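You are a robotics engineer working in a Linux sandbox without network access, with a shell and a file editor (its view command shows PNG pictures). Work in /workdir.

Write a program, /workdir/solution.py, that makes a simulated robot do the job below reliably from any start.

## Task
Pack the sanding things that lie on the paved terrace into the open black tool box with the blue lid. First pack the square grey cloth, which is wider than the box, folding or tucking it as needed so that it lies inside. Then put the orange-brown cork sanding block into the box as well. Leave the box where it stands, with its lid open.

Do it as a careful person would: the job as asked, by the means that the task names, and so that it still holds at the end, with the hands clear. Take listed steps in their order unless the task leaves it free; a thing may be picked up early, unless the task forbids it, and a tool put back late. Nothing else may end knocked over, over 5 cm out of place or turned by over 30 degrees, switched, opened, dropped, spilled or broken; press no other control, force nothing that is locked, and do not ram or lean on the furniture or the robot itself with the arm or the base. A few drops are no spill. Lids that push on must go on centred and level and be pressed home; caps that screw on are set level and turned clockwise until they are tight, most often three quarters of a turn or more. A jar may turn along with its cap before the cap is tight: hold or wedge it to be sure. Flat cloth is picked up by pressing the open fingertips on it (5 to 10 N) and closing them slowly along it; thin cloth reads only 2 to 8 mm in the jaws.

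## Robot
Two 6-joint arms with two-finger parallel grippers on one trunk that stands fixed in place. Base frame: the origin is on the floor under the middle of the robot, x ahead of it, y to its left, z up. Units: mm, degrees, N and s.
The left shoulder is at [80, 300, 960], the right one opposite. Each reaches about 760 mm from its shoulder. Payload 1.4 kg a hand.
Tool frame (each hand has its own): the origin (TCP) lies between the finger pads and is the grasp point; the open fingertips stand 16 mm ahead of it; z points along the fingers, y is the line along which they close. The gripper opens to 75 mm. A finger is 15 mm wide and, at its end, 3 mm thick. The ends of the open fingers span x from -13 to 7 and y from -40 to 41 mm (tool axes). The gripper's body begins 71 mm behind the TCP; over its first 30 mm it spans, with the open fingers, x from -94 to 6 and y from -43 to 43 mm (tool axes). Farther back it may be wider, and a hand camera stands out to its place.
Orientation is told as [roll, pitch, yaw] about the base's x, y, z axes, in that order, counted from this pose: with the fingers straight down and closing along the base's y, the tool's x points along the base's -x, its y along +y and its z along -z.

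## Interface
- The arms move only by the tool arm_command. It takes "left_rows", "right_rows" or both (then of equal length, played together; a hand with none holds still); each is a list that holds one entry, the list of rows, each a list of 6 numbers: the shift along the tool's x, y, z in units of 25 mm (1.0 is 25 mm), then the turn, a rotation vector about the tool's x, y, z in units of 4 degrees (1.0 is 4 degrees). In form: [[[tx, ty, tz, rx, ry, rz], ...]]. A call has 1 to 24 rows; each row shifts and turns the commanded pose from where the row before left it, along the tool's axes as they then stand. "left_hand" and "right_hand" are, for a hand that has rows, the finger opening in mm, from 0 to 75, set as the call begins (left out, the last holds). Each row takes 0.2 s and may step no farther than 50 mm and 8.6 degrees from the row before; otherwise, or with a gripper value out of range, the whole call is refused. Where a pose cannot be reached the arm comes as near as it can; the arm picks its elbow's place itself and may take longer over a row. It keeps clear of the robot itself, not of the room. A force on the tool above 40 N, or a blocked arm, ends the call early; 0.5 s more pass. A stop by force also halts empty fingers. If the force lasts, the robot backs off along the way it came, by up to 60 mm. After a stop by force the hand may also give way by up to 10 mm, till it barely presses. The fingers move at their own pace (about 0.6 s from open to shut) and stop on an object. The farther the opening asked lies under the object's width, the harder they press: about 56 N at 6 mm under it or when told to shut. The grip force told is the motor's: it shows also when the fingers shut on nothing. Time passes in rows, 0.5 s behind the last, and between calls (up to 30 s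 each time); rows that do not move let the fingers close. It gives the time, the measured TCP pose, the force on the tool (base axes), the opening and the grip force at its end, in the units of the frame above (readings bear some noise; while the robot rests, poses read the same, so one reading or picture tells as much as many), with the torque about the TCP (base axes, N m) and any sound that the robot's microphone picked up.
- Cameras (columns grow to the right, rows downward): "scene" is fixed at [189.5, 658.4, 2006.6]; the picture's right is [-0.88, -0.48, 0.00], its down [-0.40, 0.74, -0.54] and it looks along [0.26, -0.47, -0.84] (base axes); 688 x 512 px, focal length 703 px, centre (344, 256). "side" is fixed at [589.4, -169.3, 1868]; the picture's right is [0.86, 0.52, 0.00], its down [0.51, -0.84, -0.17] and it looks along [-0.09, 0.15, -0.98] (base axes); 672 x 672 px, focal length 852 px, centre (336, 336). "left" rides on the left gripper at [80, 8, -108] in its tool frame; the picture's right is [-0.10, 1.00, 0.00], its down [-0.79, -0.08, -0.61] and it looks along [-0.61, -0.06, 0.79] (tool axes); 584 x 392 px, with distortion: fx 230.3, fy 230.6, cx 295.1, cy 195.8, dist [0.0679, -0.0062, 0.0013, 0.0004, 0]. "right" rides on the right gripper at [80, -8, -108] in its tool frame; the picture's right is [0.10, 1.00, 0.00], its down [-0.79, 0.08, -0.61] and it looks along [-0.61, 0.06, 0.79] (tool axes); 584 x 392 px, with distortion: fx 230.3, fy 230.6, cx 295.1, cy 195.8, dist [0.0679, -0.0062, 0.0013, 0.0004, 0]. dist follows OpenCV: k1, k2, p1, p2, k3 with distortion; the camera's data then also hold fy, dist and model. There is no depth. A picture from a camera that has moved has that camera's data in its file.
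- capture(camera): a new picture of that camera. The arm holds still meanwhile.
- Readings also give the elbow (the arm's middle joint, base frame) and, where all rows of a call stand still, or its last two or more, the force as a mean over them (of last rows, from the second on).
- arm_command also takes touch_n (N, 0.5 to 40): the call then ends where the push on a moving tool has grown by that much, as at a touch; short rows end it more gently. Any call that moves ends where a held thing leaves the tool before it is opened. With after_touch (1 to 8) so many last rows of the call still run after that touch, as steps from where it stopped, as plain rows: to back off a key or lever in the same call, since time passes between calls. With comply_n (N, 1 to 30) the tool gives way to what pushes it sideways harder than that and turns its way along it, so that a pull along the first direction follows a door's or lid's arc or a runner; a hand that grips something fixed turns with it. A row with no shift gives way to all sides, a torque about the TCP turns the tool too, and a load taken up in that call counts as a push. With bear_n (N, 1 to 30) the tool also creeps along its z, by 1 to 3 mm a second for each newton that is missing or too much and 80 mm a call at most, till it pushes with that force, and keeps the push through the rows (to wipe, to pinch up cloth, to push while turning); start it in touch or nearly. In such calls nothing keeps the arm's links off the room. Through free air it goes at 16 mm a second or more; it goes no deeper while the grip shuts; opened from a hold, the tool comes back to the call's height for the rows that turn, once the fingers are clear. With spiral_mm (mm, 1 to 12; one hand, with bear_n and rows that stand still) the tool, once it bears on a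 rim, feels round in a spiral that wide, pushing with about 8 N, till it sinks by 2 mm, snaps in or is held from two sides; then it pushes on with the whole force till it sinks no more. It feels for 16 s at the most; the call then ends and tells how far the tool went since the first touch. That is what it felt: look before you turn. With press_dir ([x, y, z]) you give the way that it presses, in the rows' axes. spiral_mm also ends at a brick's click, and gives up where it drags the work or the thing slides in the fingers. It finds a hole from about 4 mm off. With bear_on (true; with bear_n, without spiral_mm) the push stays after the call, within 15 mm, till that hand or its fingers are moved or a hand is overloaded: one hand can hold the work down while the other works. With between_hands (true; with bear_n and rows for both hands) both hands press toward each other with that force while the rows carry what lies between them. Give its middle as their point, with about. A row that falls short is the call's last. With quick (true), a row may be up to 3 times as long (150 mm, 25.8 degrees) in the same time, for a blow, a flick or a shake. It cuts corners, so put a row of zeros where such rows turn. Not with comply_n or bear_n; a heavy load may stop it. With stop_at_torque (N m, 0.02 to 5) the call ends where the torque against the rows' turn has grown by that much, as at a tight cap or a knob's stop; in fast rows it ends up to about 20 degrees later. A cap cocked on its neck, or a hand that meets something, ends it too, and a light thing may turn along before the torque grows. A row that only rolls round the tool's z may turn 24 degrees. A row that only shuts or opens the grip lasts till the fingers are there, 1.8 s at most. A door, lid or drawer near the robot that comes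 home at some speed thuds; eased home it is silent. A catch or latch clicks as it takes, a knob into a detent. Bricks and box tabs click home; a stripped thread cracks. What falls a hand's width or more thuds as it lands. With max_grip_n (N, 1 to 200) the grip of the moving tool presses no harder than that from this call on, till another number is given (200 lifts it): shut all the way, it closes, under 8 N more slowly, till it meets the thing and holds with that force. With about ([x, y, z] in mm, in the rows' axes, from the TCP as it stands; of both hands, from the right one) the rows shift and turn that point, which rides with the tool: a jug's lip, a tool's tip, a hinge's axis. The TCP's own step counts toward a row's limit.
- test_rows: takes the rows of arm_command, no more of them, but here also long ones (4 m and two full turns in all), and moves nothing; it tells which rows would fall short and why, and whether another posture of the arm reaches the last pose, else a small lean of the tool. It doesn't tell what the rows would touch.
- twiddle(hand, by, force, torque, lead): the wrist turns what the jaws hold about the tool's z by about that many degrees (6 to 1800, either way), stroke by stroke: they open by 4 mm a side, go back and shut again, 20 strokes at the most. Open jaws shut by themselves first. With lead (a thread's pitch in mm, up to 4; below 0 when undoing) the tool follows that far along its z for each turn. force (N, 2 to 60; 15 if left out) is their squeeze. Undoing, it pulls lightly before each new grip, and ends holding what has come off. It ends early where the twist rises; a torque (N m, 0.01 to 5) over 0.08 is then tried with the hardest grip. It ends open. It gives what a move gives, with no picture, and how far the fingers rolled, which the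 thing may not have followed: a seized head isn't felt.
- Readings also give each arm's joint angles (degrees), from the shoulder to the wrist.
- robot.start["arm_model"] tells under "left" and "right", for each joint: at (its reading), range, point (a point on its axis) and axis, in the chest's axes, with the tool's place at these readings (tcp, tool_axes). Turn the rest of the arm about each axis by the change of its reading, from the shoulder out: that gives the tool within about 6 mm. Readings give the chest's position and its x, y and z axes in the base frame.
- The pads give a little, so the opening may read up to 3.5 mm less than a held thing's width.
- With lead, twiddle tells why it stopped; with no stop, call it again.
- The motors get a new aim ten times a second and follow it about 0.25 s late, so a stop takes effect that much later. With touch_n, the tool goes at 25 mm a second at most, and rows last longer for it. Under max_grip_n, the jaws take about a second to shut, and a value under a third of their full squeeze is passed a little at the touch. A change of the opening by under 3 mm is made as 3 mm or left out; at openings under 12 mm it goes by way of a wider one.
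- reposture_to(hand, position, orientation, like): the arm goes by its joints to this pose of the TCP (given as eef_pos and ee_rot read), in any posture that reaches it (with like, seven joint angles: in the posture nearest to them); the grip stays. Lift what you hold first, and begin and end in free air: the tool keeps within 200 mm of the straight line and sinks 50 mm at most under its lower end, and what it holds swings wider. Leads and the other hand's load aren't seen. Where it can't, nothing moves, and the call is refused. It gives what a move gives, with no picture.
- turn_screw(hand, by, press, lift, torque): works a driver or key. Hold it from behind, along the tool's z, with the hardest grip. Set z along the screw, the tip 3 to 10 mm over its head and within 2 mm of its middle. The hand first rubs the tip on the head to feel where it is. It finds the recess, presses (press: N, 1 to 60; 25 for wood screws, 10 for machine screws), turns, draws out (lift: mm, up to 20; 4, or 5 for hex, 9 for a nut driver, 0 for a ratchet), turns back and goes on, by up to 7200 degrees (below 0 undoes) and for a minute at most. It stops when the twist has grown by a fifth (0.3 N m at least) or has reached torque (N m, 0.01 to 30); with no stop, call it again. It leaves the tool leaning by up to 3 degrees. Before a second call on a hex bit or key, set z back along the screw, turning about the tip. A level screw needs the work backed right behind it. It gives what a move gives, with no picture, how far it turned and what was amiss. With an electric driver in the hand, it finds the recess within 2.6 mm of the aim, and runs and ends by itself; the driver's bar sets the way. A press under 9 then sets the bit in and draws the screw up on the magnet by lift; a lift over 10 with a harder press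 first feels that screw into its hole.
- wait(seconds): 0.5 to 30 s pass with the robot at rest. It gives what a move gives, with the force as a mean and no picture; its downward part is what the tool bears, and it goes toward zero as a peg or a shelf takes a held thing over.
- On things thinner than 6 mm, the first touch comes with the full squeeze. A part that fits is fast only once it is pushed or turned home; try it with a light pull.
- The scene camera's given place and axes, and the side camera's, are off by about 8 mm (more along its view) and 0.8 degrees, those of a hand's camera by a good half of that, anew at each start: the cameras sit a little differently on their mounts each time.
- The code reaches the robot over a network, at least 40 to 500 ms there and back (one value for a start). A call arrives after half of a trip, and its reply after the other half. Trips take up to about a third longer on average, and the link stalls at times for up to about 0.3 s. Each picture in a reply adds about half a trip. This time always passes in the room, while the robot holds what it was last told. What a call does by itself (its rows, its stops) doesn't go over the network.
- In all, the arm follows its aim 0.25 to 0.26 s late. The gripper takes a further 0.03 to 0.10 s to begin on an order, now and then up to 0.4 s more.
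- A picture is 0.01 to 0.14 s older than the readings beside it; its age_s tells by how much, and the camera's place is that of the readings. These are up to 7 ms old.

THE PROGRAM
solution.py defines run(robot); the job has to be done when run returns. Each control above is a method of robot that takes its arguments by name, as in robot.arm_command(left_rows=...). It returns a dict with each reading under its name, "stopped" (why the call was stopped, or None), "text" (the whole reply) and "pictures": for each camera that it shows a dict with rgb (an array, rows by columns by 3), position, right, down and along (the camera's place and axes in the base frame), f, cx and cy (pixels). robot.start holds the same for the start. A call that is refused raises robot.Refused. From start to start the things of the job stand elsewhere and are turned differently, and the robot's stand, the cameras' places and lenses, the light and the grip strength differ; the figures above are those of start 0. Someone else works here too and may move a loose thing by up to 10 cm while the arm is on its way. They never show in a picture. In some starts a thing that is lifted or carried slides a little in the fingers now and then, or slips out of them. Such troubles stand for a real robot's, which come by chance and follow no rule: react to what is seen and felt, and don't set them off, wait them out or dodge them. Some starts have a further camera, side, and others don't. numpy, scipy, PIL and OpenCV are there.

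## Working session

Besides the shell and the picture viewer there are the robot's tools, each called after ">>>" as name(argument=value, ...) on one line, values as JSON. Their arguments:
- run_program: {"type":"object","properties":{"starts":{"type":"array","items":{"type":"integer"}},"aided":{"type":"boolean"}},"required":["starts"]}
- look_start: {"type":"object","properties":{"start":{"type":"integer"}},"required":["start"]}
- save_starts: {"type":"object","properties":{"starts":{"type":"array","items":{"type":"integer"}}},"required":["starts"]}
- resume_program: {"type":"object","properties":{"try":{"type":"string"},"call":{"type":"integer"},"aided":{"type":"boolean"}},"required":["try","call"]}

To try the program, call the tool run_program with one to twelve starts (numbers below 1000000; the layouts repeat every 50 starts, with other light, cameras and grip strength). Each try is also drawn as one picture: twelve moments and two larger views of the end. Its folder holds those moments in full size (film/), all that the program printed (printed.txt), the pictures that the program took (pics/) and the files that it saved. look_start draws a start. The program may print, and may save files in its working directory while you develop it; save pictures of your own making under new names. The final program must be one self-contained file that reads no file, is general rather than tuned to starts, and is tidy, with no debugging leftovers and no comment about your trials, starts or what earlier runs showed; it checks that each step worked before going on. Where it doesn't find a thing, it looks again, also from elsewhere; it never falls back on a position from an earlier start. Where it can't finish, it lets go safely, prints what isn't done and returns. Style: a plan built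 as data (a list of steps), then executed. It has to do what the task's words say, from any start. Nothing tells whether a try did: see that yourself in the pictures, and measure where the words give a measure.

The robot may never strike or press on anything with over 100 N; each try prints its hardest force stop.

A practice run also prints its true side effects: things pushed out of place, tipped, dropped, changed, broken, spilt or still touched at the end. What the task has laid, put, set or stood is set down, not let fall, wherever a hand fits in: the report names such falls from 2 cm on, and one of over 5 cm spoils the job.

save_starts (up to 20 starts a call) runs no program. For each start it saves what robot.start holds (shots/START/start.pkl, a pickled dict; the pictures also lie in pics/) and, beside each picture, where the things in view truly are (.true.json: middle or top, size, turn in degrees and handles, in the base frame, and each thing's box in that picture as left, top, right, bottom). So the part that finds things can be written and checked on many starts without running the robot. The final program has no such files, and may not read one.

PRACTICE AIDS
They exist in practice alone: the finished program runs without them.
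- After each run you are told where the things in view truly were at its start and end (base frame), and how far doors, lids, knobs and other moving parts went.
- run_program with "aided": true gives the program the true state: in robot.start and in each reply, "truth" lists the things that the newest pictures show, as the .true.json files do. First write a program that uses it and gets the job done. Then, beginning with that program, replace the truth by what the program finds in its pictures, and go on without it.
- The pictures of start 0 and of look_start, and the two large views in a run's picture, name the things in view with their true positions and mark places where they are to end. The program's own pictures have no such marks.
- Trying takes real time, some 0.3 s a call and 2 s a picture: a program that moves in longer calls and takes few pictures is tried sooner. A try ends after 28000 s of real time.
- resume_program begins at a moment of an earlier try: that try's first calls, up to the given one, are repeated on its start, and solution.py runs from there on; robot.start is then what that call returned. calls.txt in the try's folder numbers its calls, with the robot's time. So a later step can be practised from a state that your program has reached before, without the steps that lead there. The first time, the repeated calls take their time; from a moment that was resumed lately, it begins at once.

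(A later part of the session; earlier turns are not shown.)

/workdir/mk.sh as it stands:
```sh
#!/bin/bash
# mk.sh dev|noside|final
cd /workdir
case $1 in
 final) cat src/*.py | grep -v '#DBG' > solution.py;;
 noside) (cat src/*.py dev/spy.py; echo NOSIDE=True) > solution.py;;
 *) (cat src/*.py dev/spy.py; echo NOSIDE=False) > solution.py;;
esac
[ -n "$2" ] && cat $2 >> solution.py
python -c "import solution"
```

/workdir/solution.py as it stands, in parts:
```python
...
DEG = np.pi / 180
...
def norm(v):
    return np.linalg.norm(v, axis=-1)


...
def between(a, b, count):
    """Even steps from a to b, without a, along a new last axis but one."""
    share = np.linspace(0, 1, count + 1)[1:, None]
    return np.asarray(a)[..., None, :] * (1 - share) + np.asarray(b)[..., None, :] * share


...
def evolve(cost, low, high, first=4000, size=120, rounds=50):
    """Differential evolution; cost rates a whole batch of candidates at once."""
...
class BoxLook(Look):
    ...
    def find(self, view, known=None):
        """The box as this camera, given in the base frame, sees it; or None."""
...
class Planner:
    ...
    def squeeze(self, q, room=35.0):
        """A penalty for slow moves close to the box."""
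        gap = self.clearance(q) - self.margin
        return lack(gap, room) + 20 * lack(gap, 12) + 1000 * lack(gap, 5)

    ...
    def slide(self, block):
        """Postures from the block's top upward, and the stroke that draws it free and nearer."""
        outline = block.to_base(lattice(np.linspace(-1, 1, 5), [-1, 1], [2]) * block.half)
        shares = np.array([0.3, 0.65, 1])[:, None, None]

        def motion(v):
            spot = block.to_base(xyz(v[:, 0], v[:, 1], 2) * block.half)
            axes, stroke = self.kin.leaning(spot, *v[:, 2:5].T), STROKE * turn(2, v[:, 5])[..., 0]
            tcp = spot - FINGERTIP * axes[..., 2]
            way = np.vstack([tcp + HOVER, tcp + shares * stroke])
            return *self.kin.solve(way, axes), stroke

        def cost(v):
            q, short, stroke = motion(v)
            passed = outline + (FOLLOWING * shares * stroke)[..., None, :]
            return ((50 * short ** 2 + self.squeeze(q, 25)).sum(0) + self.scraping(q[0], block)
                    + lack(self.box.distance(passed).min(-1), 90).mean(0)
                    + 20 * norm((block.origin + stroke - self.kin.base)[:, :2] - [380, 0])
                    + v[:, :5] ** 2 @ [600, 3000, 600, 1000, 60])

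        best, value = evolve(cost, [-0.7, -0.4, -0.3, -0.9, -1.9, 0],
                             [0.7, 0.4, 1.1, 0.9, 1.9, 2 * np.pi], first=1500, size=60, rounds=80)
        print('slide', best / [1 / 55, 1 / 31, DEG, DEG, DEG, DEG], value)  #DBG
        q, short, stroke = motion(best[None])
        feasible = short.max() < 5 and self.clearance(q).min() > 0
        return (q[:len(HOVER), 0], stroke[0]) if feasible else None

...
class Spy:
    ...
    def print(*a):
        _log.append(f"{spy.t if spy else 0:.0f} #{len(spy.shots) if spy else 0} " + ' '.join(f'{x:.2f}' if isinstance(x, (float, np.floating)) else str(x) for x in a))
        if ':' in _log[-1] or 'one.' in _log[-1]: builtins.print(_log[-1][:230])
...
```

>>> run_program(starts=[155,174,182,186,158,180,175,152], aided=true)

```text
start 155: the program ran to its end; ended at 336 s after 121 calls; force stops 0; side effects: none; picture: runs/026_start155/film.png
truly, at the start (base frame, mm): rag middle [559.0, 339.0, 803.0], its own corners [[697.0, 474.0, 803.0], [433.0, 478.0, 804.0], [426.0, 211.0, 803.0], [690.0, 208.0, 804.0]], 100% lying open; tool box middle [505.0, -42.0, 861.0], turned -99.0 degrees; sanding block middle [624.0, -333.0, 815.0], turned 81.0 degrees; started screw middle [720.0, -403.0, 845.0], turned -90.0 degrees; brown screw box left flap middle [748.0, 364.0, 910.0], turned to 6.0 degrees (shut 0.0, open 110.0); short batten middle [763.0, -403.0, 827.0], turned 0.0 degrees; tool box lid middle [678.0, -69.0, 1017.0], turned to 105.0 degrees (shut 0.0, open 105.0); brown screw box lock tab middle [803.0, 313.0, 912.0], turned to 22.0 degrees (shut -89.0, open 110.0); pointed picket middle [719.0, -566.0, 809.0], turned -90.0 degrees; brown screw box middle [813.0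, 342.0, 854.0], turned -18.0 degrees; started screw middle [808.0, -403.0, 845.0], turned -90.0 degrees; wood chip middle [827.0, 253.0, 801.0], turned -40.0 degrees
truly, at the end (base frame, mm): rag middle [522.0, 46.0, 828.0], its own corners [[535.0, -51.0, 808.0], [555.0, 100.0, 810.0], [458.0, 66.0, 807.0], [492.0, 56.0, 807.0]], 25% lying open; tool box middle [505.0, -42.0, 861.0], turned -99.0 degrees; sanding block middle [490.0, -106.0, 819.0], turned 80.0 degrees
truly, parts that move: brown screw box left flap turns from 0 (shut) to 110 (open) degrees: 6 at the start, 6 to 6 on the way, 6 at the end; tool box lid turns from 0 (shut) to 105 (open) degrees: 105 at the start, 105 to 105 on the way, 105 at the end; brown screw box lock tab turns from -89 (shut) to 110 (open) degrees: 22 at the start, 22 to 22 on the way, 22 at the end; brown screw box lid turns from 0 (shut) to 170 (open) degrees: 177.2 at the start, 177.2 to 177.2 on the way, 177.2 at the end; brown screw box right flap turns from 0 (shut) to 110 (open) degrees: 14 at the start, 14 to 14 on the way, 14 at the end; tape hook slides from 0 (shut) to 56 (open) mm: 56 at the start, 56 to 56 on the way, 56 at the end; inner tape length slides from 0 (shut) to 56 (open) mm: 56 at the start, 56 to 56 on the way, 56 at the end
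335 #32 Done: the cloth and the sanding block lie in the tool box.

start 174: the program ran to its end; ended at 335 s after 120 calls; force stops 0; side effects: none; picture: runs/026_start174/film.png
truly, at the start (base frame, mm): rag middle [559.0, 389.0, 803.0], its own corners [[697.0, 524.0, 803.0], [433.0, 528.0, 804.0], [426.0, 261.0, 803.0], [690.0, 258.0, 804.0]], 100% lying open; tool box middle [542.0, 29.0, 861.0], turned 100.0 degrees; sanding block middle [595.0, -263.0, 815.0], turned -60.0 degrees; tool box lid middle [370.0, -1.0, 1017.0], turned to 105.0 degrees (shut 0.0, open 105.0); started screw middle [720.0, -353.0, 845.0], turned -90.0 degrees; brown screw box left flap middle [748.0, 414.0, 910.0], turned to 6.0 degrees (shut 0.0, open 110.0); short batten middle [763.0, -353.0, 827.0], turned 0.0 degrees; pointed picket middle [719.0, -516.0, 809.0], turned -90.0 degrees; brown screw box lock tab middle [803.0, 363.0, 912.0], turned to 22.0 degrees (shut -89.0, open 110.0); brown screw box middle [813.0, 392.0, 854.0], turned -18.0 degrees; wood chip middle [827.0, 303.0, 801.0], turned -40.0 degrees
truly, at the end (base frame, mm): rag middle [535.0, 124.0, 829.0], its own corners [[602.0, 94.0, 807.0], [537.0, 134.0, 806.0], [476.0, 165.0, 809.0], [498.0, 72.0, 807.0]], 29% lying open; tool box middle [542.0, 29.0, 861.0], turned 100.0 degrees; sanding block middle [599.0, -66.0, 859.0], turned -169.0 degrees
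truly, parts that move: tool box lid turns from 0 (shut) to 105 (open) degrees: 105 at the start, 105 to 105 on the way, 105 at the end; brown screw box left flap turns from 0 (shut) to 110 (open) degrees: 6 at the start, 6 to 6 on the way, 6 at the end; brown screw box lock tab turns from -89 (shut) to 110 (open) degrees: 22 at the start, 22 to 22 on the way, 22 at the end; brown screw box lid turns from 0 (shut) to 170 (open) degrees: 177.2 at the start, 177.2 to 177.2 on the way, 177.2 at the end; brown screw box right flap turns from 0 (shut) to 110 (open) degrees: 14 at the start, 14 to 14 on the way, 14 at the end; tape hook slides from 0 (shut) to 56 (open) mm: 56 at the start, 56 to 56 on the way, 56 at the end; inner tape length slides from 0 (shut) to 56 (open) mm: 56 at the start, 56 to 56 on the way, 56 at the end
334 #32 Done: the cloth and the sanding block lie in the tool box.

start 182: the program ran to its end; ended at 249 s after 103 calls; force stops 0; side effects: none; picture: runs/026_start182/film.png
truly, at the start (base frame, mm): rag middle [559.0, 389.0, 803.0], its own corners [[697.0, 524.0, 803.0], [433.0, 528.0, 804.0], [426.0, 261.0, 803.0], [690.0, 258.0, 804.0]], 100% lying open; tool box middle [570.0, 20.0, 861.0], turned -90.0 degrees; sanding block middle [573.0, -245.0, 815.0], turned -4.0 degrees; started screw middle [720.0, -353.0, 845.0], turned -90.0 degrees; brown screw box left flap middle [748.0, 414.0, 910.0], turned to 6.0 degrees (shut 0.0, open 110.0); short batten middle [763.0, -353.0, 827.0], turned 0.0 degrees; pointed picket middle [719.0, -516.0, 809.0], turned -90.0 degrees; brown screw box lock tab middle [803.0, 363.0, 912.0], turned to 22.0 degrees (shut -89.0, open 110.0); started screw middle [808.0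, -353.0, 845.0], turned -90.0 degrees; brown screw box middle [813.0, 392.0, 854.0], turned -18.0 degrees; wood chip middle [827.0, 303.0, 801.0], turned -40.0 degrees
truly, at the end (base frame, mm): rag middle [571.0, 108.0, 829.0], its own corners [[546.0, 53.0, 807.0], [564.0, 180.0, 807.0], [548.0, 181.0, 809.0], [597.0, 87.0, 809.0]], 24% lying open; tool box middle [570.0, 20.0, 861.0], turned -90.0 degrees; sanding block middle [581.0, -41.0, 819.0], turned -89.0 degrees
truly, parts that move: brown screw box left flap turns from 0 (shut) to 110 (open) degrees: 6 at the start, 6 to 6 on the way, 6 at the end; brown screw box lock tab turns from -89 (shut) to 110 (open) degrees: 22 at the start, 22 to 22 on the way, 22 at the end; tool box lid turns from 0 (shut) to 105 (open) degrees: 105 at the start, 105 to 105 on the way, 105 at the end; brown screw box lid turns from 0 (shut) to 170 (open) degrees: 177.2 at the start, 177.2 to 177.2 on the way, 177.2 at the end; brown screw box right flap turns from 0 (shut) to 110 (open) degrees: 14 at the start, 14 to 14 on the way, 14 at the end; tape hook slides from 0 (shut) to 56 (open) mm: 56 at the start, 56 to 56 on the way, 56 at the end; outer tape length slides from 0 (shut) to 56 (open) mm: 56 at the start, 56 to 56 on the way, 56 at the end; middle tape length slides from 0 (shut) to 56 (open) mm: 56 at the start, 56 to 56 on the way, 56 at the end
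248 #31 Done: the cloth and the sanding block lie in the tool box.

start 186: the program ran to its end; ended at 261 s after 101 calls; force stops 0; side effects: none; picture: runs/026_start186/film.png
truly, at the start (base frame, mm): rag middle [559.0, 389.0, 803.0], its own corners [[697.0, 524.0, 803.0], [433.0, 528.0, 804.0], [426.0, 261.0, 803.0], [690.0, 258.0, 804.0]], 100% lying open; tool box middle [570.0, 20.0, 861.0], turned -90.0 degrees; sanding block middle [565.0, -245.0, 815.0], turned -172.0 degrees; brown screw box left flap middle [748.0, 414.0, 910.0], turned to 6.0 degrees (shut 0.0, open 110.0); short batten middle [763.0, -353.0, 827.0], turned 0.0 degrees; pointed picket middle [719.0, -516.0, 809.0], turned -90.0 degrees; brown screw box lock tab middle [803.0, 363.0, 912.0], turned to 22.0 degrees (shut -89.0, open 110.0); brown screw box middle [813.0, 392.0, 854.0], turned -18.0 degrees; wood chip middle [827.0, 303.0, 801.0], turned -40.0 degrees
truly, at the end (base frame, mm): rag middle [570.0, 118.0, 828.0], its own corners [[609.0, 54.0, 813.0], [580.0, 189.0, 807.0], [507.0, 131.0, 807.0], [542.0, 113.0, 806.0]], 28% lying open; tool box middle [570.0, 20.0, 861.0], turned -90.0 degrees; sanding block middle [587.0, -45.0, 824.0], turned 91.0 degrees
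truly, parts that move: brown screw box left flap turns from 0 (shut) to 110 (open) degrees: 6 at the start, 6 to 6 on the way, 6 at the end; brown screw box lock tab turns from -89 (shut) to 110 (open) degrees: 22 at the start, 22 to 22 on the way, 22 at the end; tool box lid turns from 0 (shut) to 105 (open) degrees: 105 at the start, 105 to 105 on the way, 105 at the end; brown screw box lid turns from 0 (shut) to 170 (open) degrees: 177.2 at the start, 177.2 to 177.2 on the way, 177.2 at the end; brown screw box right flap turns from 0 (shut) to 110 (open) degrees: 14 at the start, 14 to 14 on the way, 14 at the end; tape hook slides from 0 (shut) to 56 (open) mm: 56 at the start, 56 to 56 on the way, 56 at the end; outer tape length slides from 0 (shut) to 56 (open) mm: 56 at the start, 56 to 56 on the way, 56 at the end; middle tape length slides from 0 (shut) to 56 (open) mm: 56 at the start, 56 to 56 on the way, 56 at the end
260 #31 Done: the cloth and the sanding block lie in the tool box.

start 158: the program ran to its end; ended at 315 s after 112 calls; force stops 0; side effects: none; picture: runs/026_start158/film.png
truly, at the start (base frame, mm): rag middle [609.0, 439.0, 803.0], its own corners [[747.0, 574.0, 803.0], [483.0, 578.0, 804.0], [476.0, 311.0, 803.0], [740.0, 308.0, 804.0]], 100% lying open; tool box middle [571.0, 44.0, 861.0], turned 85.0 degrees; sanding block middle [549.0, -260.0, 815.0], turned -51.0 degrees; tool box lid middle [397.0, 59.0, 1017.0], turned to 105.0 degrees (shut 0.0, open 105.0); started screw middle [770.0, -303.0, 845.0], turned -90.0 degrees; pointed picket middle [769.0, -466.0, 809.0], turned -90.0 degrees; short batten middle [813.0, -303.0, 827.0], turned 0.0 degrees
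truly, at the end (base frame, mm): rag middle [552.0, 142.0, 832.0], its own corners [[499.0, 118.0, 807.0], [591.0, 135.0, 808.0], [539.0, 185.0, 810.0], [509.0, 143.0, 807.0]], 21% lying open; tool box middle [571.0, 44.0, 861.0], turned 85.0 degrees; sanding block middle [582.0, -74.0, 819.0], turned 85.0 degrees
truly, parts that move: tool box lid turns from 0 (shut) to 105 (open) degrees: 105 at the start, 105 to 105 on the way, 105 at the end; brown screw box left flap turns from 0 (shut) to 110 (open) degrees: 6 at the start, 6 to 6 on the way, 6 at the end; brown screw box lock tab turns from -89 (shut) to 110 (open) degrees: 22 at the start, 22 to 22 on the way, 22 at the end; brown screw box lid turns from 0 (shut) to 170 (open) degrees: 177.2 at the start, 177.2 to 177.2 on the way, 177.2 at the end; brown screw box right flap turns from 0 (shut) to 110 (open) degrees: 14 at the start, 14 to 14 on the way, 14 at the end; tape hook slides from 0 (shut) to 56 (open) mm: 56 at the start, 56 to 56 on the way, 56 at the end; outer tape length slides from 0 (shut) to 56 (open) mm: 56 at the start, 56 to 56 on the way, 56 at the end; middle tape length slides from 0 (shut) to 56 (open) mm: 56 at the start, 56 to 56 on the way, 56 at the end
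313 #31 Done: the cloth and the sanding block lie in the tool box.

start 180: the program ran to its end; ended at 265 s after 107 calls; force stops 0; side effects: none; picture: runs/026_start180/film.png
truly, at the start (base frame, mm): rag middle [559.0, 389.0, 803.0], its own corners [[697.0, 524.0, 803.0], [433.0, 528.0, 804.0], [426.0, 261.0, 803.0], [690.0, 258.0, 804.0]], 100% lying open; tool box middle [537.0, 19.0, 861.0], turned 87.0 degrees; sanding block middle [567.0, -280.0, 815.0], turned -56.0 degrees; tool box lid middle [363.0, 29.0, 1017.0], turned to 105.0 degrees (shut 0.0, open 105.0); started screw middle [720.0, -353.0, 845.0], turned -90.0 degrees; wood chip middle [728.0, 254.0, 801.0], turned 10.0 degrees; brown screw box left flap middle [748.0, 414.0, 910.0], turned to 6.0 degrees (shut 0.0, open 110.0); short batten middle [763.0, -353.0, 827.0], turned 0.0 degrees; pointed picket middle [719.0, -516.0, 809.0], turned -90.0 degrees; brown screw box lock tab middle [803.0, 363.0, 912.0], turned to 22.0 degrees (shut -89.0, open 110.0); brown screw box middle [813.0, 392.0, 854.0], turned -18.0 degrees
truly, at the end (base frame, mm): rag middle [536.0, 110.0, 828.0], its own corners [[571.0, 49.0, 807.0], [555.0, 59.0, 807.0], [521.0, 128.0, 807.0], [455.0, 155.0, 807.0]], 24% lying open; tool box middle [537.0, 19.0, 861.0], turned 87.0 degrees; sanding block middle [572.0, -92.0, 859.0], turned 176.0 degrees
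truly, parts that move: tool box lid turns from 0 (shut) to 105 (open) degrees: 105 at the start, 105 to 105 on the way, 105 at the end; brown screw box left flap turns from 0 (shut) to 110 (open) degrees: 6 at the start, 6 to 6 on the way, 6 at the end; brown screw box lock tab turns from -89 (shut) to 110 (open) degrees: 22 at the start, 22 to 22 on the way, 22 at the end; brown screw box lid turns from 0 (shut) to 170 (open) degrees: 177.2 at the start, 177.2 to 177.2 on the way, 177.2 at the end; brown screw box right flap turns from 0 (shut) to 110 (open) degrees: 14 at the start, 14 to 14 on the way, 14 at the end; tape hook slides from 0 (shut) to 56 (open) mm: 56 at the start, 56 to 56 on the way, 56 at the end; outer tape length slides from 0 (shut) to 56 (open) mm: 56 at the start, 56 to 56 on the way, 56 at the end; middle tape length slides from 0 (shut) to 56 (open) mm: 56 at the start, 56 to 56 on the way, 56 at the end
173 #21 Could not grip the block: the sanding block has been moved
264 #36 Done: the cloth and the sanding block lie in the tool box.

start 175: the program ran to its end; ended at 238 s after 105 calls; force stops 0; side effects: none; picture: runs/026_start175/film.png
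truly, at the start (base frame, mm): rag middle [609.0, 389.0, 803.0], its own corners [[747.0, 524.0, 803.0], [483.0, 528.0, 804.0], [476.0, 261.0, 803.0], [740.0, 258.0, 804.0]], 100% lying open; tool box middle [606.0, -54.0, 861.0], turned -92.0 degrees; sanding block middle [574.0, -355.0, 815.0], turned 109.0 degrees; started screw middle [770.0, -353.0, 845.0], turned -90.0 degrees; brown screw box left flap middle [798.0, 414.0, 910.0], turned to 6.0 degrees (shut 0.0, open 110.0); short batten middle [813.0, -353.0, 827.0], turned 0.0 degrees; pointed picket middle [769.0, -516.0, 809.0], turned -90.0 degrees
truly, at the end (base frame, mm): rag middle [633.0, 43.0, 832.0], its own corners [[659.0, 2.0, 807.0], [632.0, 95.0, 808.0], [550.0, 74.0, 807.0], [589.0, 34.0, 807.0]], 26% lying open; tool box middle [606.0, -54.0, 861.0], turned -92.0 degrees; sanding block middle [615.0, -114.0, 819.0], turned 82.0 degrees
truly, parts that move: brown screw box left flap turns from 0 (shut) to 110 (open) degrees: 6 at the start, 6 to 6 on the way, 6 at the end; brown screw box lock tab turns from -89 (shut) to 110 (open) degrees: 22 at the start, 22 to 22 on the way, 22 at the end; tool box lid turns from 0 (shut) to 105 (open) degrees: 105 at the start, 105 to 105 on the way, 105 at the end; brown screw box lid turns from 0 (shut) to 170 (open) degrees: 177.2 at the start, 177.2 to 177.2 on the way, 177.2 at the end; brown screw box right flap turns from 0 (shut) to 110 (open) degrees: 14 at the start, 14 to 14 on the way, 14 at the end; tape hook slides from 0 (shut) to 56 (open) mm: 56 at the start, 56 to 56 on the way, 56 at the end; outer tape length slides from 0 (shut) to 56 (open) mm: 56 at the start, 56 to 56 on the way, 56 at the end
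148 #20 Could not slide the block into easy reach: the sanding block is not under the fingertips
238 #35 Done: the cloth and the sanding block lie in the tool box.

start 152: the program ran to its end; ended at 281 s after 100 calls; force stops 0; side effects: none; picture: runs/026_start152/film.png
truly, at the start (base frame, mm): rag middle [609.0, 339.0, 803.0], its own corners [[747.0, 474.0, 803.0], [483.0, 478.0, 804.0], [476.0, 211.0, 803.0], [740.0, 208.0, 804.0]], 100% lying open; tool box middle [622.0, -54.0, 861.0], turned 97.0 degrees; sanding block middle [507.0, -351.0, 815.0], turned -116.0 degrees; tool box lid middle [449.0, -75.0, 1017.0], turned to 105.0 degrees (shut 0.0, open 105.0); started screw middle [770.0, -403.0, 845.0], turned -90.0 degrees; brown screw box left flap middle [798.0, 364.0, 910.0], turned to 6.0 degrees (shut 0.0, open 110.0); pointed picket middle [769.0, -566.0, 809.0], turned -90.0 degrees; short batten middle [813.0, -403.0, 827.0], turned 0.0 degrees
truly, at the end (base frame, mm): rag middle [615.0, 32.0, 838.0], its own corners [[657.0, 22.0, 807.0], [621.0, 49.0, 807.0], [599.0, 68.0, 809.0], [556.0, 21.0, 807.0]], 23% lying open; tool box middle [622.0, -54.0, 861.0], turned 97.0 degrees; sanding block middle [622.0, -195.0, 859.0], turned -172.0 degrees
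truly, parts that move: tool box lid turns from 0 (shut) to 105 (open) degrees: 105 at the start, 105 to 105 on the way, 105 at the end; brown screw box left flap turns from 0 (shut) to 110 (open) degrees: 6 at the start, 6 to 6 on the way, 6 at the end; brown screw box lock tab turns from -89 (shut) to 110 (open) degrees: 22 at the start, 22 to 22 on the way, 22 at the end; brown screw box lid turns from 0 (shut) to 170 (open) degrees: 177.2 at the start, 177.2 to 177.2 on the way, 177.2 at the end; brown screw box right flap turns from 0 (shut) to 110 (open) degrees: 14 at the start, 14 to 14 on the way, 14 at the end; tape hook slides from 0 (shut) to 56 (open) mm: 56 at the start, 56 to 56 on the way, 56 at the end; inner tape length slides from 0 (shut) to 56 (open) mm: 56 at the start, 56 to 56 on the way, 56 at the end
279 #31 Done: the cloth and the sanding block lie in the tool box.
```

View /workdir/runs/026_start174/film.png

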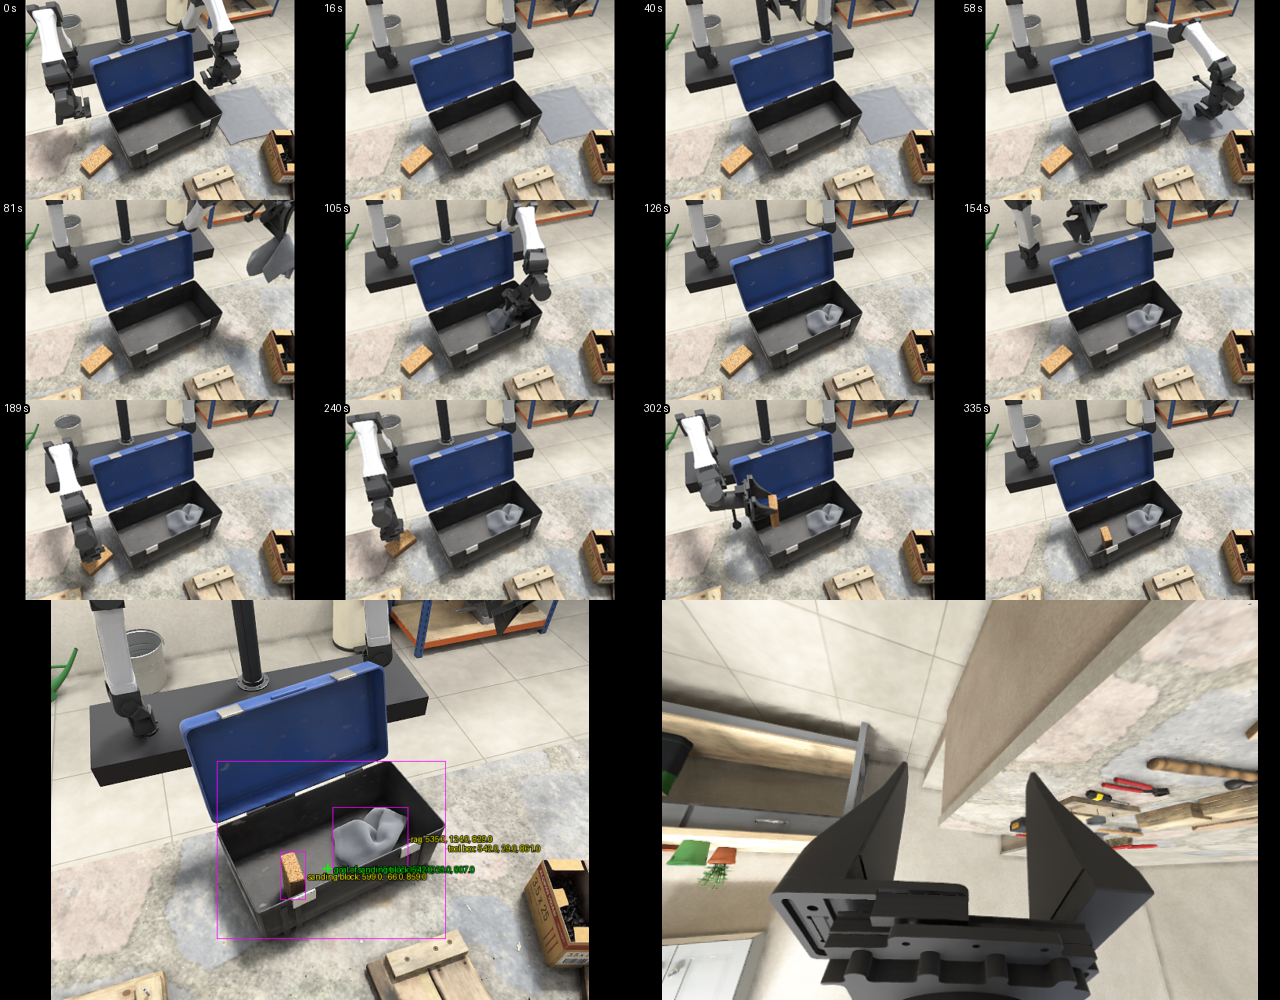

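```bash
cd /workdir && ./mk.sh final && awk 'length > 100 {print FILENAME": "FNR": "length": "$0}' solution.py; python -m pyflakes solution.py 2>&1 | head; grep -n "print\|DBG\|dbg" solution.py; cat > dev/unused.py <<'E'
import ast, re, collections
src = open('/workdir/solution.py').read()
t = ast.parse(src)
names = set()
for n in ast.walk(t):
    if isinstance(n, (ast.FunctionDef, ast.ClassDef)): names.add(n.name)
    elif isinstance(n, ast.Name) and isinstance(n.ctx, ast.Store): names.add(n.id)
    elif isinstance(n, ast.Attribute) and isinstance(n.ctx, ast.Store): names.add(n.attr)
    elif isinstance(n, ast.alias): names.add(n.asname or n.name)
loads = collections.Counter()
for n in ast.walk(t):
    if isinstance(n, ast.Name) and isinstance(n.ctx, ast.Load): loads[n.id] += 1
    elif isinstance(n, ast.Attribute) and isinstance(n.ctx, ast.Load): loads[n.attr] += 1
print('never loaded', [n for n in names if not loads[n] and not n.startswith('_')])
for f in ast.walk(t):
    if isinstance(f, ast.FunctionDef):
        st = {n.id for n in ast.walk(f) if isinstance(n, ast.Name) and isinstance(n.ctx, ast.Store)} | {a.arg for a in f.args.args}
        ld = {n.id for n in ast.walk(f) if isinstance(n, ast.Name) and isinstance(n.ctx, ast.Load)}
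        if st - ld - {'_', 'self'}: print(f.name, st - ld - {'_', 'self'})
E
python dev/unused.py; cat runs/026_start175/log.txt | sed -n 1,200p | grep -v settle | tail -60
```

```text
solution.py: 969: 101:         """Keeps the picture as a view in the tool frame; the fingertips show how the camera sits."""
solution.py: 1102: 101:                 return (5 * (tcp[:, 2] - z) ** 2 + 0.2 * norm((tcp - below)[:, :2]) ** 2 + extra(tcp)
solution.py: 1427: 101:         """Looks from close by at the hinted places, then all over; a stray find is looked at too."""
python3.13: No module named pyflakes
1677:        print(f"Could not {step.what}: {trouble}")
1693:            print("Not done:", "; ".join(names[index:]))
1696:    print("Done: the cloth and the sanding block lie in the tool box.")
never loaded ['run']
first_guess {'cover', 'view'}
slide {'value'}
60 #8       TRUE rag [ 648.  399. 1148.    0.] 1235.00
61 #8       TRUE rag [ 648.  401. 1177.    0.] 1264.00
68 #10       TRUE rag [ 656.  121. 1167.    0.] 1243.00
70 #10       TRUE rag [ 632.   39. 1175.    0.] 1249.00
77 #10       TRUE rag [618.  39. 952.   0.] 1028.00
81 #10       TRUE rag [625.  40. 836.   0.] 890.00
81 #10 miss 16.29 [] [-26.6  64.5  31.3  53.2  -5.9 -68.2]
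84 #10       TRUE rag [627.  39. 837.   0.] 893.00
89 #10       TRUE rag [633.  43. 832.   0.] 890.00
96 #11    look 5 [-1.  -0.8 -1.   0.1  0.2 -0.1] [611.7 -57.8 268.6]
101 #13 rim 0.04
101 #13 in box [-80.  20.  35.] 0.61
108 #16    look 0 [-0.3  0.1  0.3 -0.1  0.   0.1] [611.7 -57.8 268.6]
112 #17    look 1 [ 3.8 -1.9  0.2 -1.4 -0.1  0.2] [612.9 -57.  268.6]
118 #18    look 2 [3.4 3.4 1.5 0.1 0.1 0.3] [611.1 -56.5 268.5]
122 #19    look 3 [ 0.6  0.5  0.3 -0.   0.2  0.1] [610.8 -56.4 268.5]
126 #20    look 3 [-0.2 -0.2  0.  -0.   0.   0. ] [610.8 -56.4 268.4]
126 #20 block [ 574.  -359.   109.7] [-0.8  2.   2.3 -0.1 -0.1  0.2]
126 #20 choice [180.    2.3   7.2   2.4  -5. ] [ 60.9  17.7 180.  -11.9  -0. ]
126 #20 slide [  1.    0.1  11.5   0.   -0.1 205.5] 3196.00
144 #20       TRUE sanding block [ 510. -344.  815.  112.] 
147 #20    bear [ 572.  -357.9  832.6] 0.00 [5.4, -0.4, 0.4] None
148 #20 Could not slide the block into easy reach: the sanding block is not under the fingertips
164 #23    look 3 [ 0.5 -0.2  0.1 -0.  -0.   0. ] [610.1 -57.1 268.4]
168 #24    look 3 [-0.1  0.2 -0.  -0.  -0.   0. ] [610.1 -57.1 268.4]
168 #24 block [ 510.6 -347.4  112.8] [-0.5  1.3  1.5 -0.1 -0.1  0.1]
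168 #24 choice [180.    2.6   7.    1.7  -0. ] [ 61.7  16.5 180.  -11.5   0. ]
168 #24 plan [180.    2.6   7.    1.7  -0. ] [29.2 51.7]
187 #25    look 3 [-0.4  0.6 -0.3 -0.  -0.  -0. ] [609.7 -57.4 268.4]
187 #25 block [ 509.2 -343.9  113. ] [-0.6 -0.3  4.3  0.1 -0.2  0.1]
191 #25   tcp [ 3.2 -0.5 56.6] 1.72
191 #26    look 3 [-0.1  0.4 -0.  -0.   0.   0. ] [609.  -58.3 268.4]
191 #26 block [ 510.1 -342.7  112.6] [-0.4  0.4  0.8 -0.1 -0.2  0.1]
194 #26   tcp [ 2.3  0.2 56.5] 1.33
194 #27    look 3 [-0.   0.3 -0.  -0.  -0.   0. ] [609.  -58.3 268.4]
194 #27 block [ 510.1 -342.8  112.5] [-0.2  0.2  0.6 -0.  -0.1  0.1]
197 #27   tcp [ 3.4  1.4 22.4] 1.86
199 #27       TRUE sanding block [ 507. -345.  815.  112.] 
199 #27   grip 61.10
202 #27       TRUE sanding block [ 514. -356.  994.  112.] 
202 #30    look 4 [ 4.1  0.2 -0.1 -0.  -0.  -0.4] [609.5 -56.5 268.5]
202 #30   hold 0.92 0.95 [-1.5  0.  -2.5] [ 0.  -1.2  0. ]
202 #30   berth [ 61.1   8.8 179.5  -9.    0. ] [32.9 33.8 42.1 48.9 65.9 75.6]
208 #30       TRUE sanding block [ 622. -112. 1032.   89.] 
208 #31    look 4 [ 4.1  0.2 -0.1 -0.  -0.  -0.4] [609.5 -56.5 268.5]
208 #31   hold 0.93 0.97 [-2.  0.  2.] [-0.  -6.3  0. ]
208 #31   berth [ 52.8  13.3 174.3  -7.3   0. ] [32.3 35.9 41.5 46.7 63.1 71.5]
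212 #31       TRUE sanding block [ 624. -100. 1030.   92.] 
216 #31       TRUE sanding block [ 618. -109.  861.   87.] 
218 #31       TRUE sanding block [ 618. -113.  824.   83.] 
218 #31   down [ 2.6 -0.9  3.1] [13.0, 3.0, 2.3]
219 #31    bear [ 621.5 -107.4  834.6] 61.10 [10.0, 2.6, 5.8] None
220 #32    look 4 [ 4.1  0.2 -0.1 -0.  -0.  -0.4] [609.5 -56.5 268.5]
220 #32   gap 3.88 16.98 4.23 
222 #32       TRUE sanding block [ 616. -114.  819.   82.] 
232 #33    look 5 [ 0.1  0.8 -1.  -0.3 -0.3 -0.1] [608.9 -56.7 268.4]
238 #35 rim 0.03
238 #35 in box [-96.  20.  35.] 0.83
238 #35 Done: the cloth and the sanding block lie in the tool box.
238 #35 end
```

```bash
cd /workdir && cat dev/ed.py && python - <<'E'
def sub(f, a, b):
    p = f'/workdir/src/{f}.py'; s = open(p).read(); assert s.count(a) == 1, (f, a, s.count(a)); open(p, 'w').write(s.replace(a, b))
sub('g_arm', '"""Keeps the picture as a view in the tool frame; the fingertips show how the camera sits."""',
    '"""Keeps the picture, in the tool frame; the fingertips show how the camera sits."""')
sub('h_plan', '''                return (5 * (tcp[:, 2] - z) ** 2 + 0.2 * norm((tcp - below)[:, :2]) ** 2 + extra(tcp)
                        + self.squeeze(between(last, c, 2)).mean(-1)
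''', '''                return (5 * (tcp[:, 2] - z) ** 2 + 0.2 * norm((tcp - below)[:, :2]) ** 2
                        + extra(tcp) + self.squeeze(between(last, c, 2)).mean(-1)
''')
sub('h_plan', '''        best, value = evolve(cost, [-0.7, -0.4, -0.3, -0.9, -1.9, 0],
                             [0.7, 0.4, 1.1, 0.9, 1.9, 2 * np.pi], first=1500, size=60, rounds=80)
        print('slide', best / [1 / 55, 1 / 31, DEG, DEG, DEG, DEG], value)  #DBG
''', '''        best, _ = evolve(cost, [-0.7, -0.4, -0.3, -0.9, -1.9, 0],
                         [0.7, 0.4, 1.1, 0.9, 1.9, 2 * np.pi], first=1500, size=60, rounds=80)
        print('slide', best / [1 / 55, 1 / 31, DEG, DEG, DEG, DEG], _)  #DBG
''')
sub('j_steps', '"""Looks from close by at the hinted places, then all over; a stray find is looked at too."""',
    '"""Looks closely at the hinted places, then all over, and again at an off-centre find."""')
E
./mk.sh final && awk 'length > 100' solution.py; python dev/unused.py; grep -n "#" solution.py | grep -v -- '-----'; rm -rf src_bak4; cp -r src src_bak4; cp solution.py dev/final_v1.py
```

```text
def sub(f,a,b):
    import glob
    f=glob.glob(f'/workdir/src/{f}_*.py')[0] if len(f)==1 else f
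    s=open(f).read();assert s.count(a)==1,(f,a,s.count(a));open(f,'w').write(s.replace(a,b))
def cut(f,a,b,new):
    import glob
    f=glob.glob(f'/workdir/src/{f}_*.py')[0]
    s=open(f).read();i=s.index(a);j=s.index(b,i+1) if b else len(s);open(f,'w').write(s[:i]+new+s[j:])
never loaded ['run']
first_guess {'view', 'cover'}
22:TERRACE = 800.0                              # height of the paving
23:TUB = np.array([200.0, 102.0, 120.0])        # half length, half width, height
25:HINGE = np.array([0.0, 106.0, 124.0])        # in the box's frame
26:LID = np.array([201.5, 105.0, 57.0])         # half length, half width, depth
28:BLOCK = np.array([55.0, 31.0, 15.0])         # half sizes
31:FINGERTIP = 16.0                             # ahead of the TCP
513:    reaches = (14, 9, 5, 3)                      # pixels within which edges are sought
695:# Where to pinch the cloth, how far beside that would do, and the way across the rim if it's on it.
851:JOINT_TRAVEL = np.array([450, 450, 350, 220, 160, 80])      # mm a radian, roughly
995:CLOTH_HEIGHT = TERRACE + 450.0               # clears the rim also if it is held far off its middle
996:HANGING_CLOTH = balls(xyz(0, 0, [-55, -130, -200, -260]), [25, 55, 55, 40])         # from the TCP
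1004:STROKE = 100.0                               # of the hand, to slide the block
1005:FOLLOWING = 0.6                              # the share of it that the soft wrist passes on
1637:Step = namedtuple("Step", "what action again")       # again: where to go on after trouble
```

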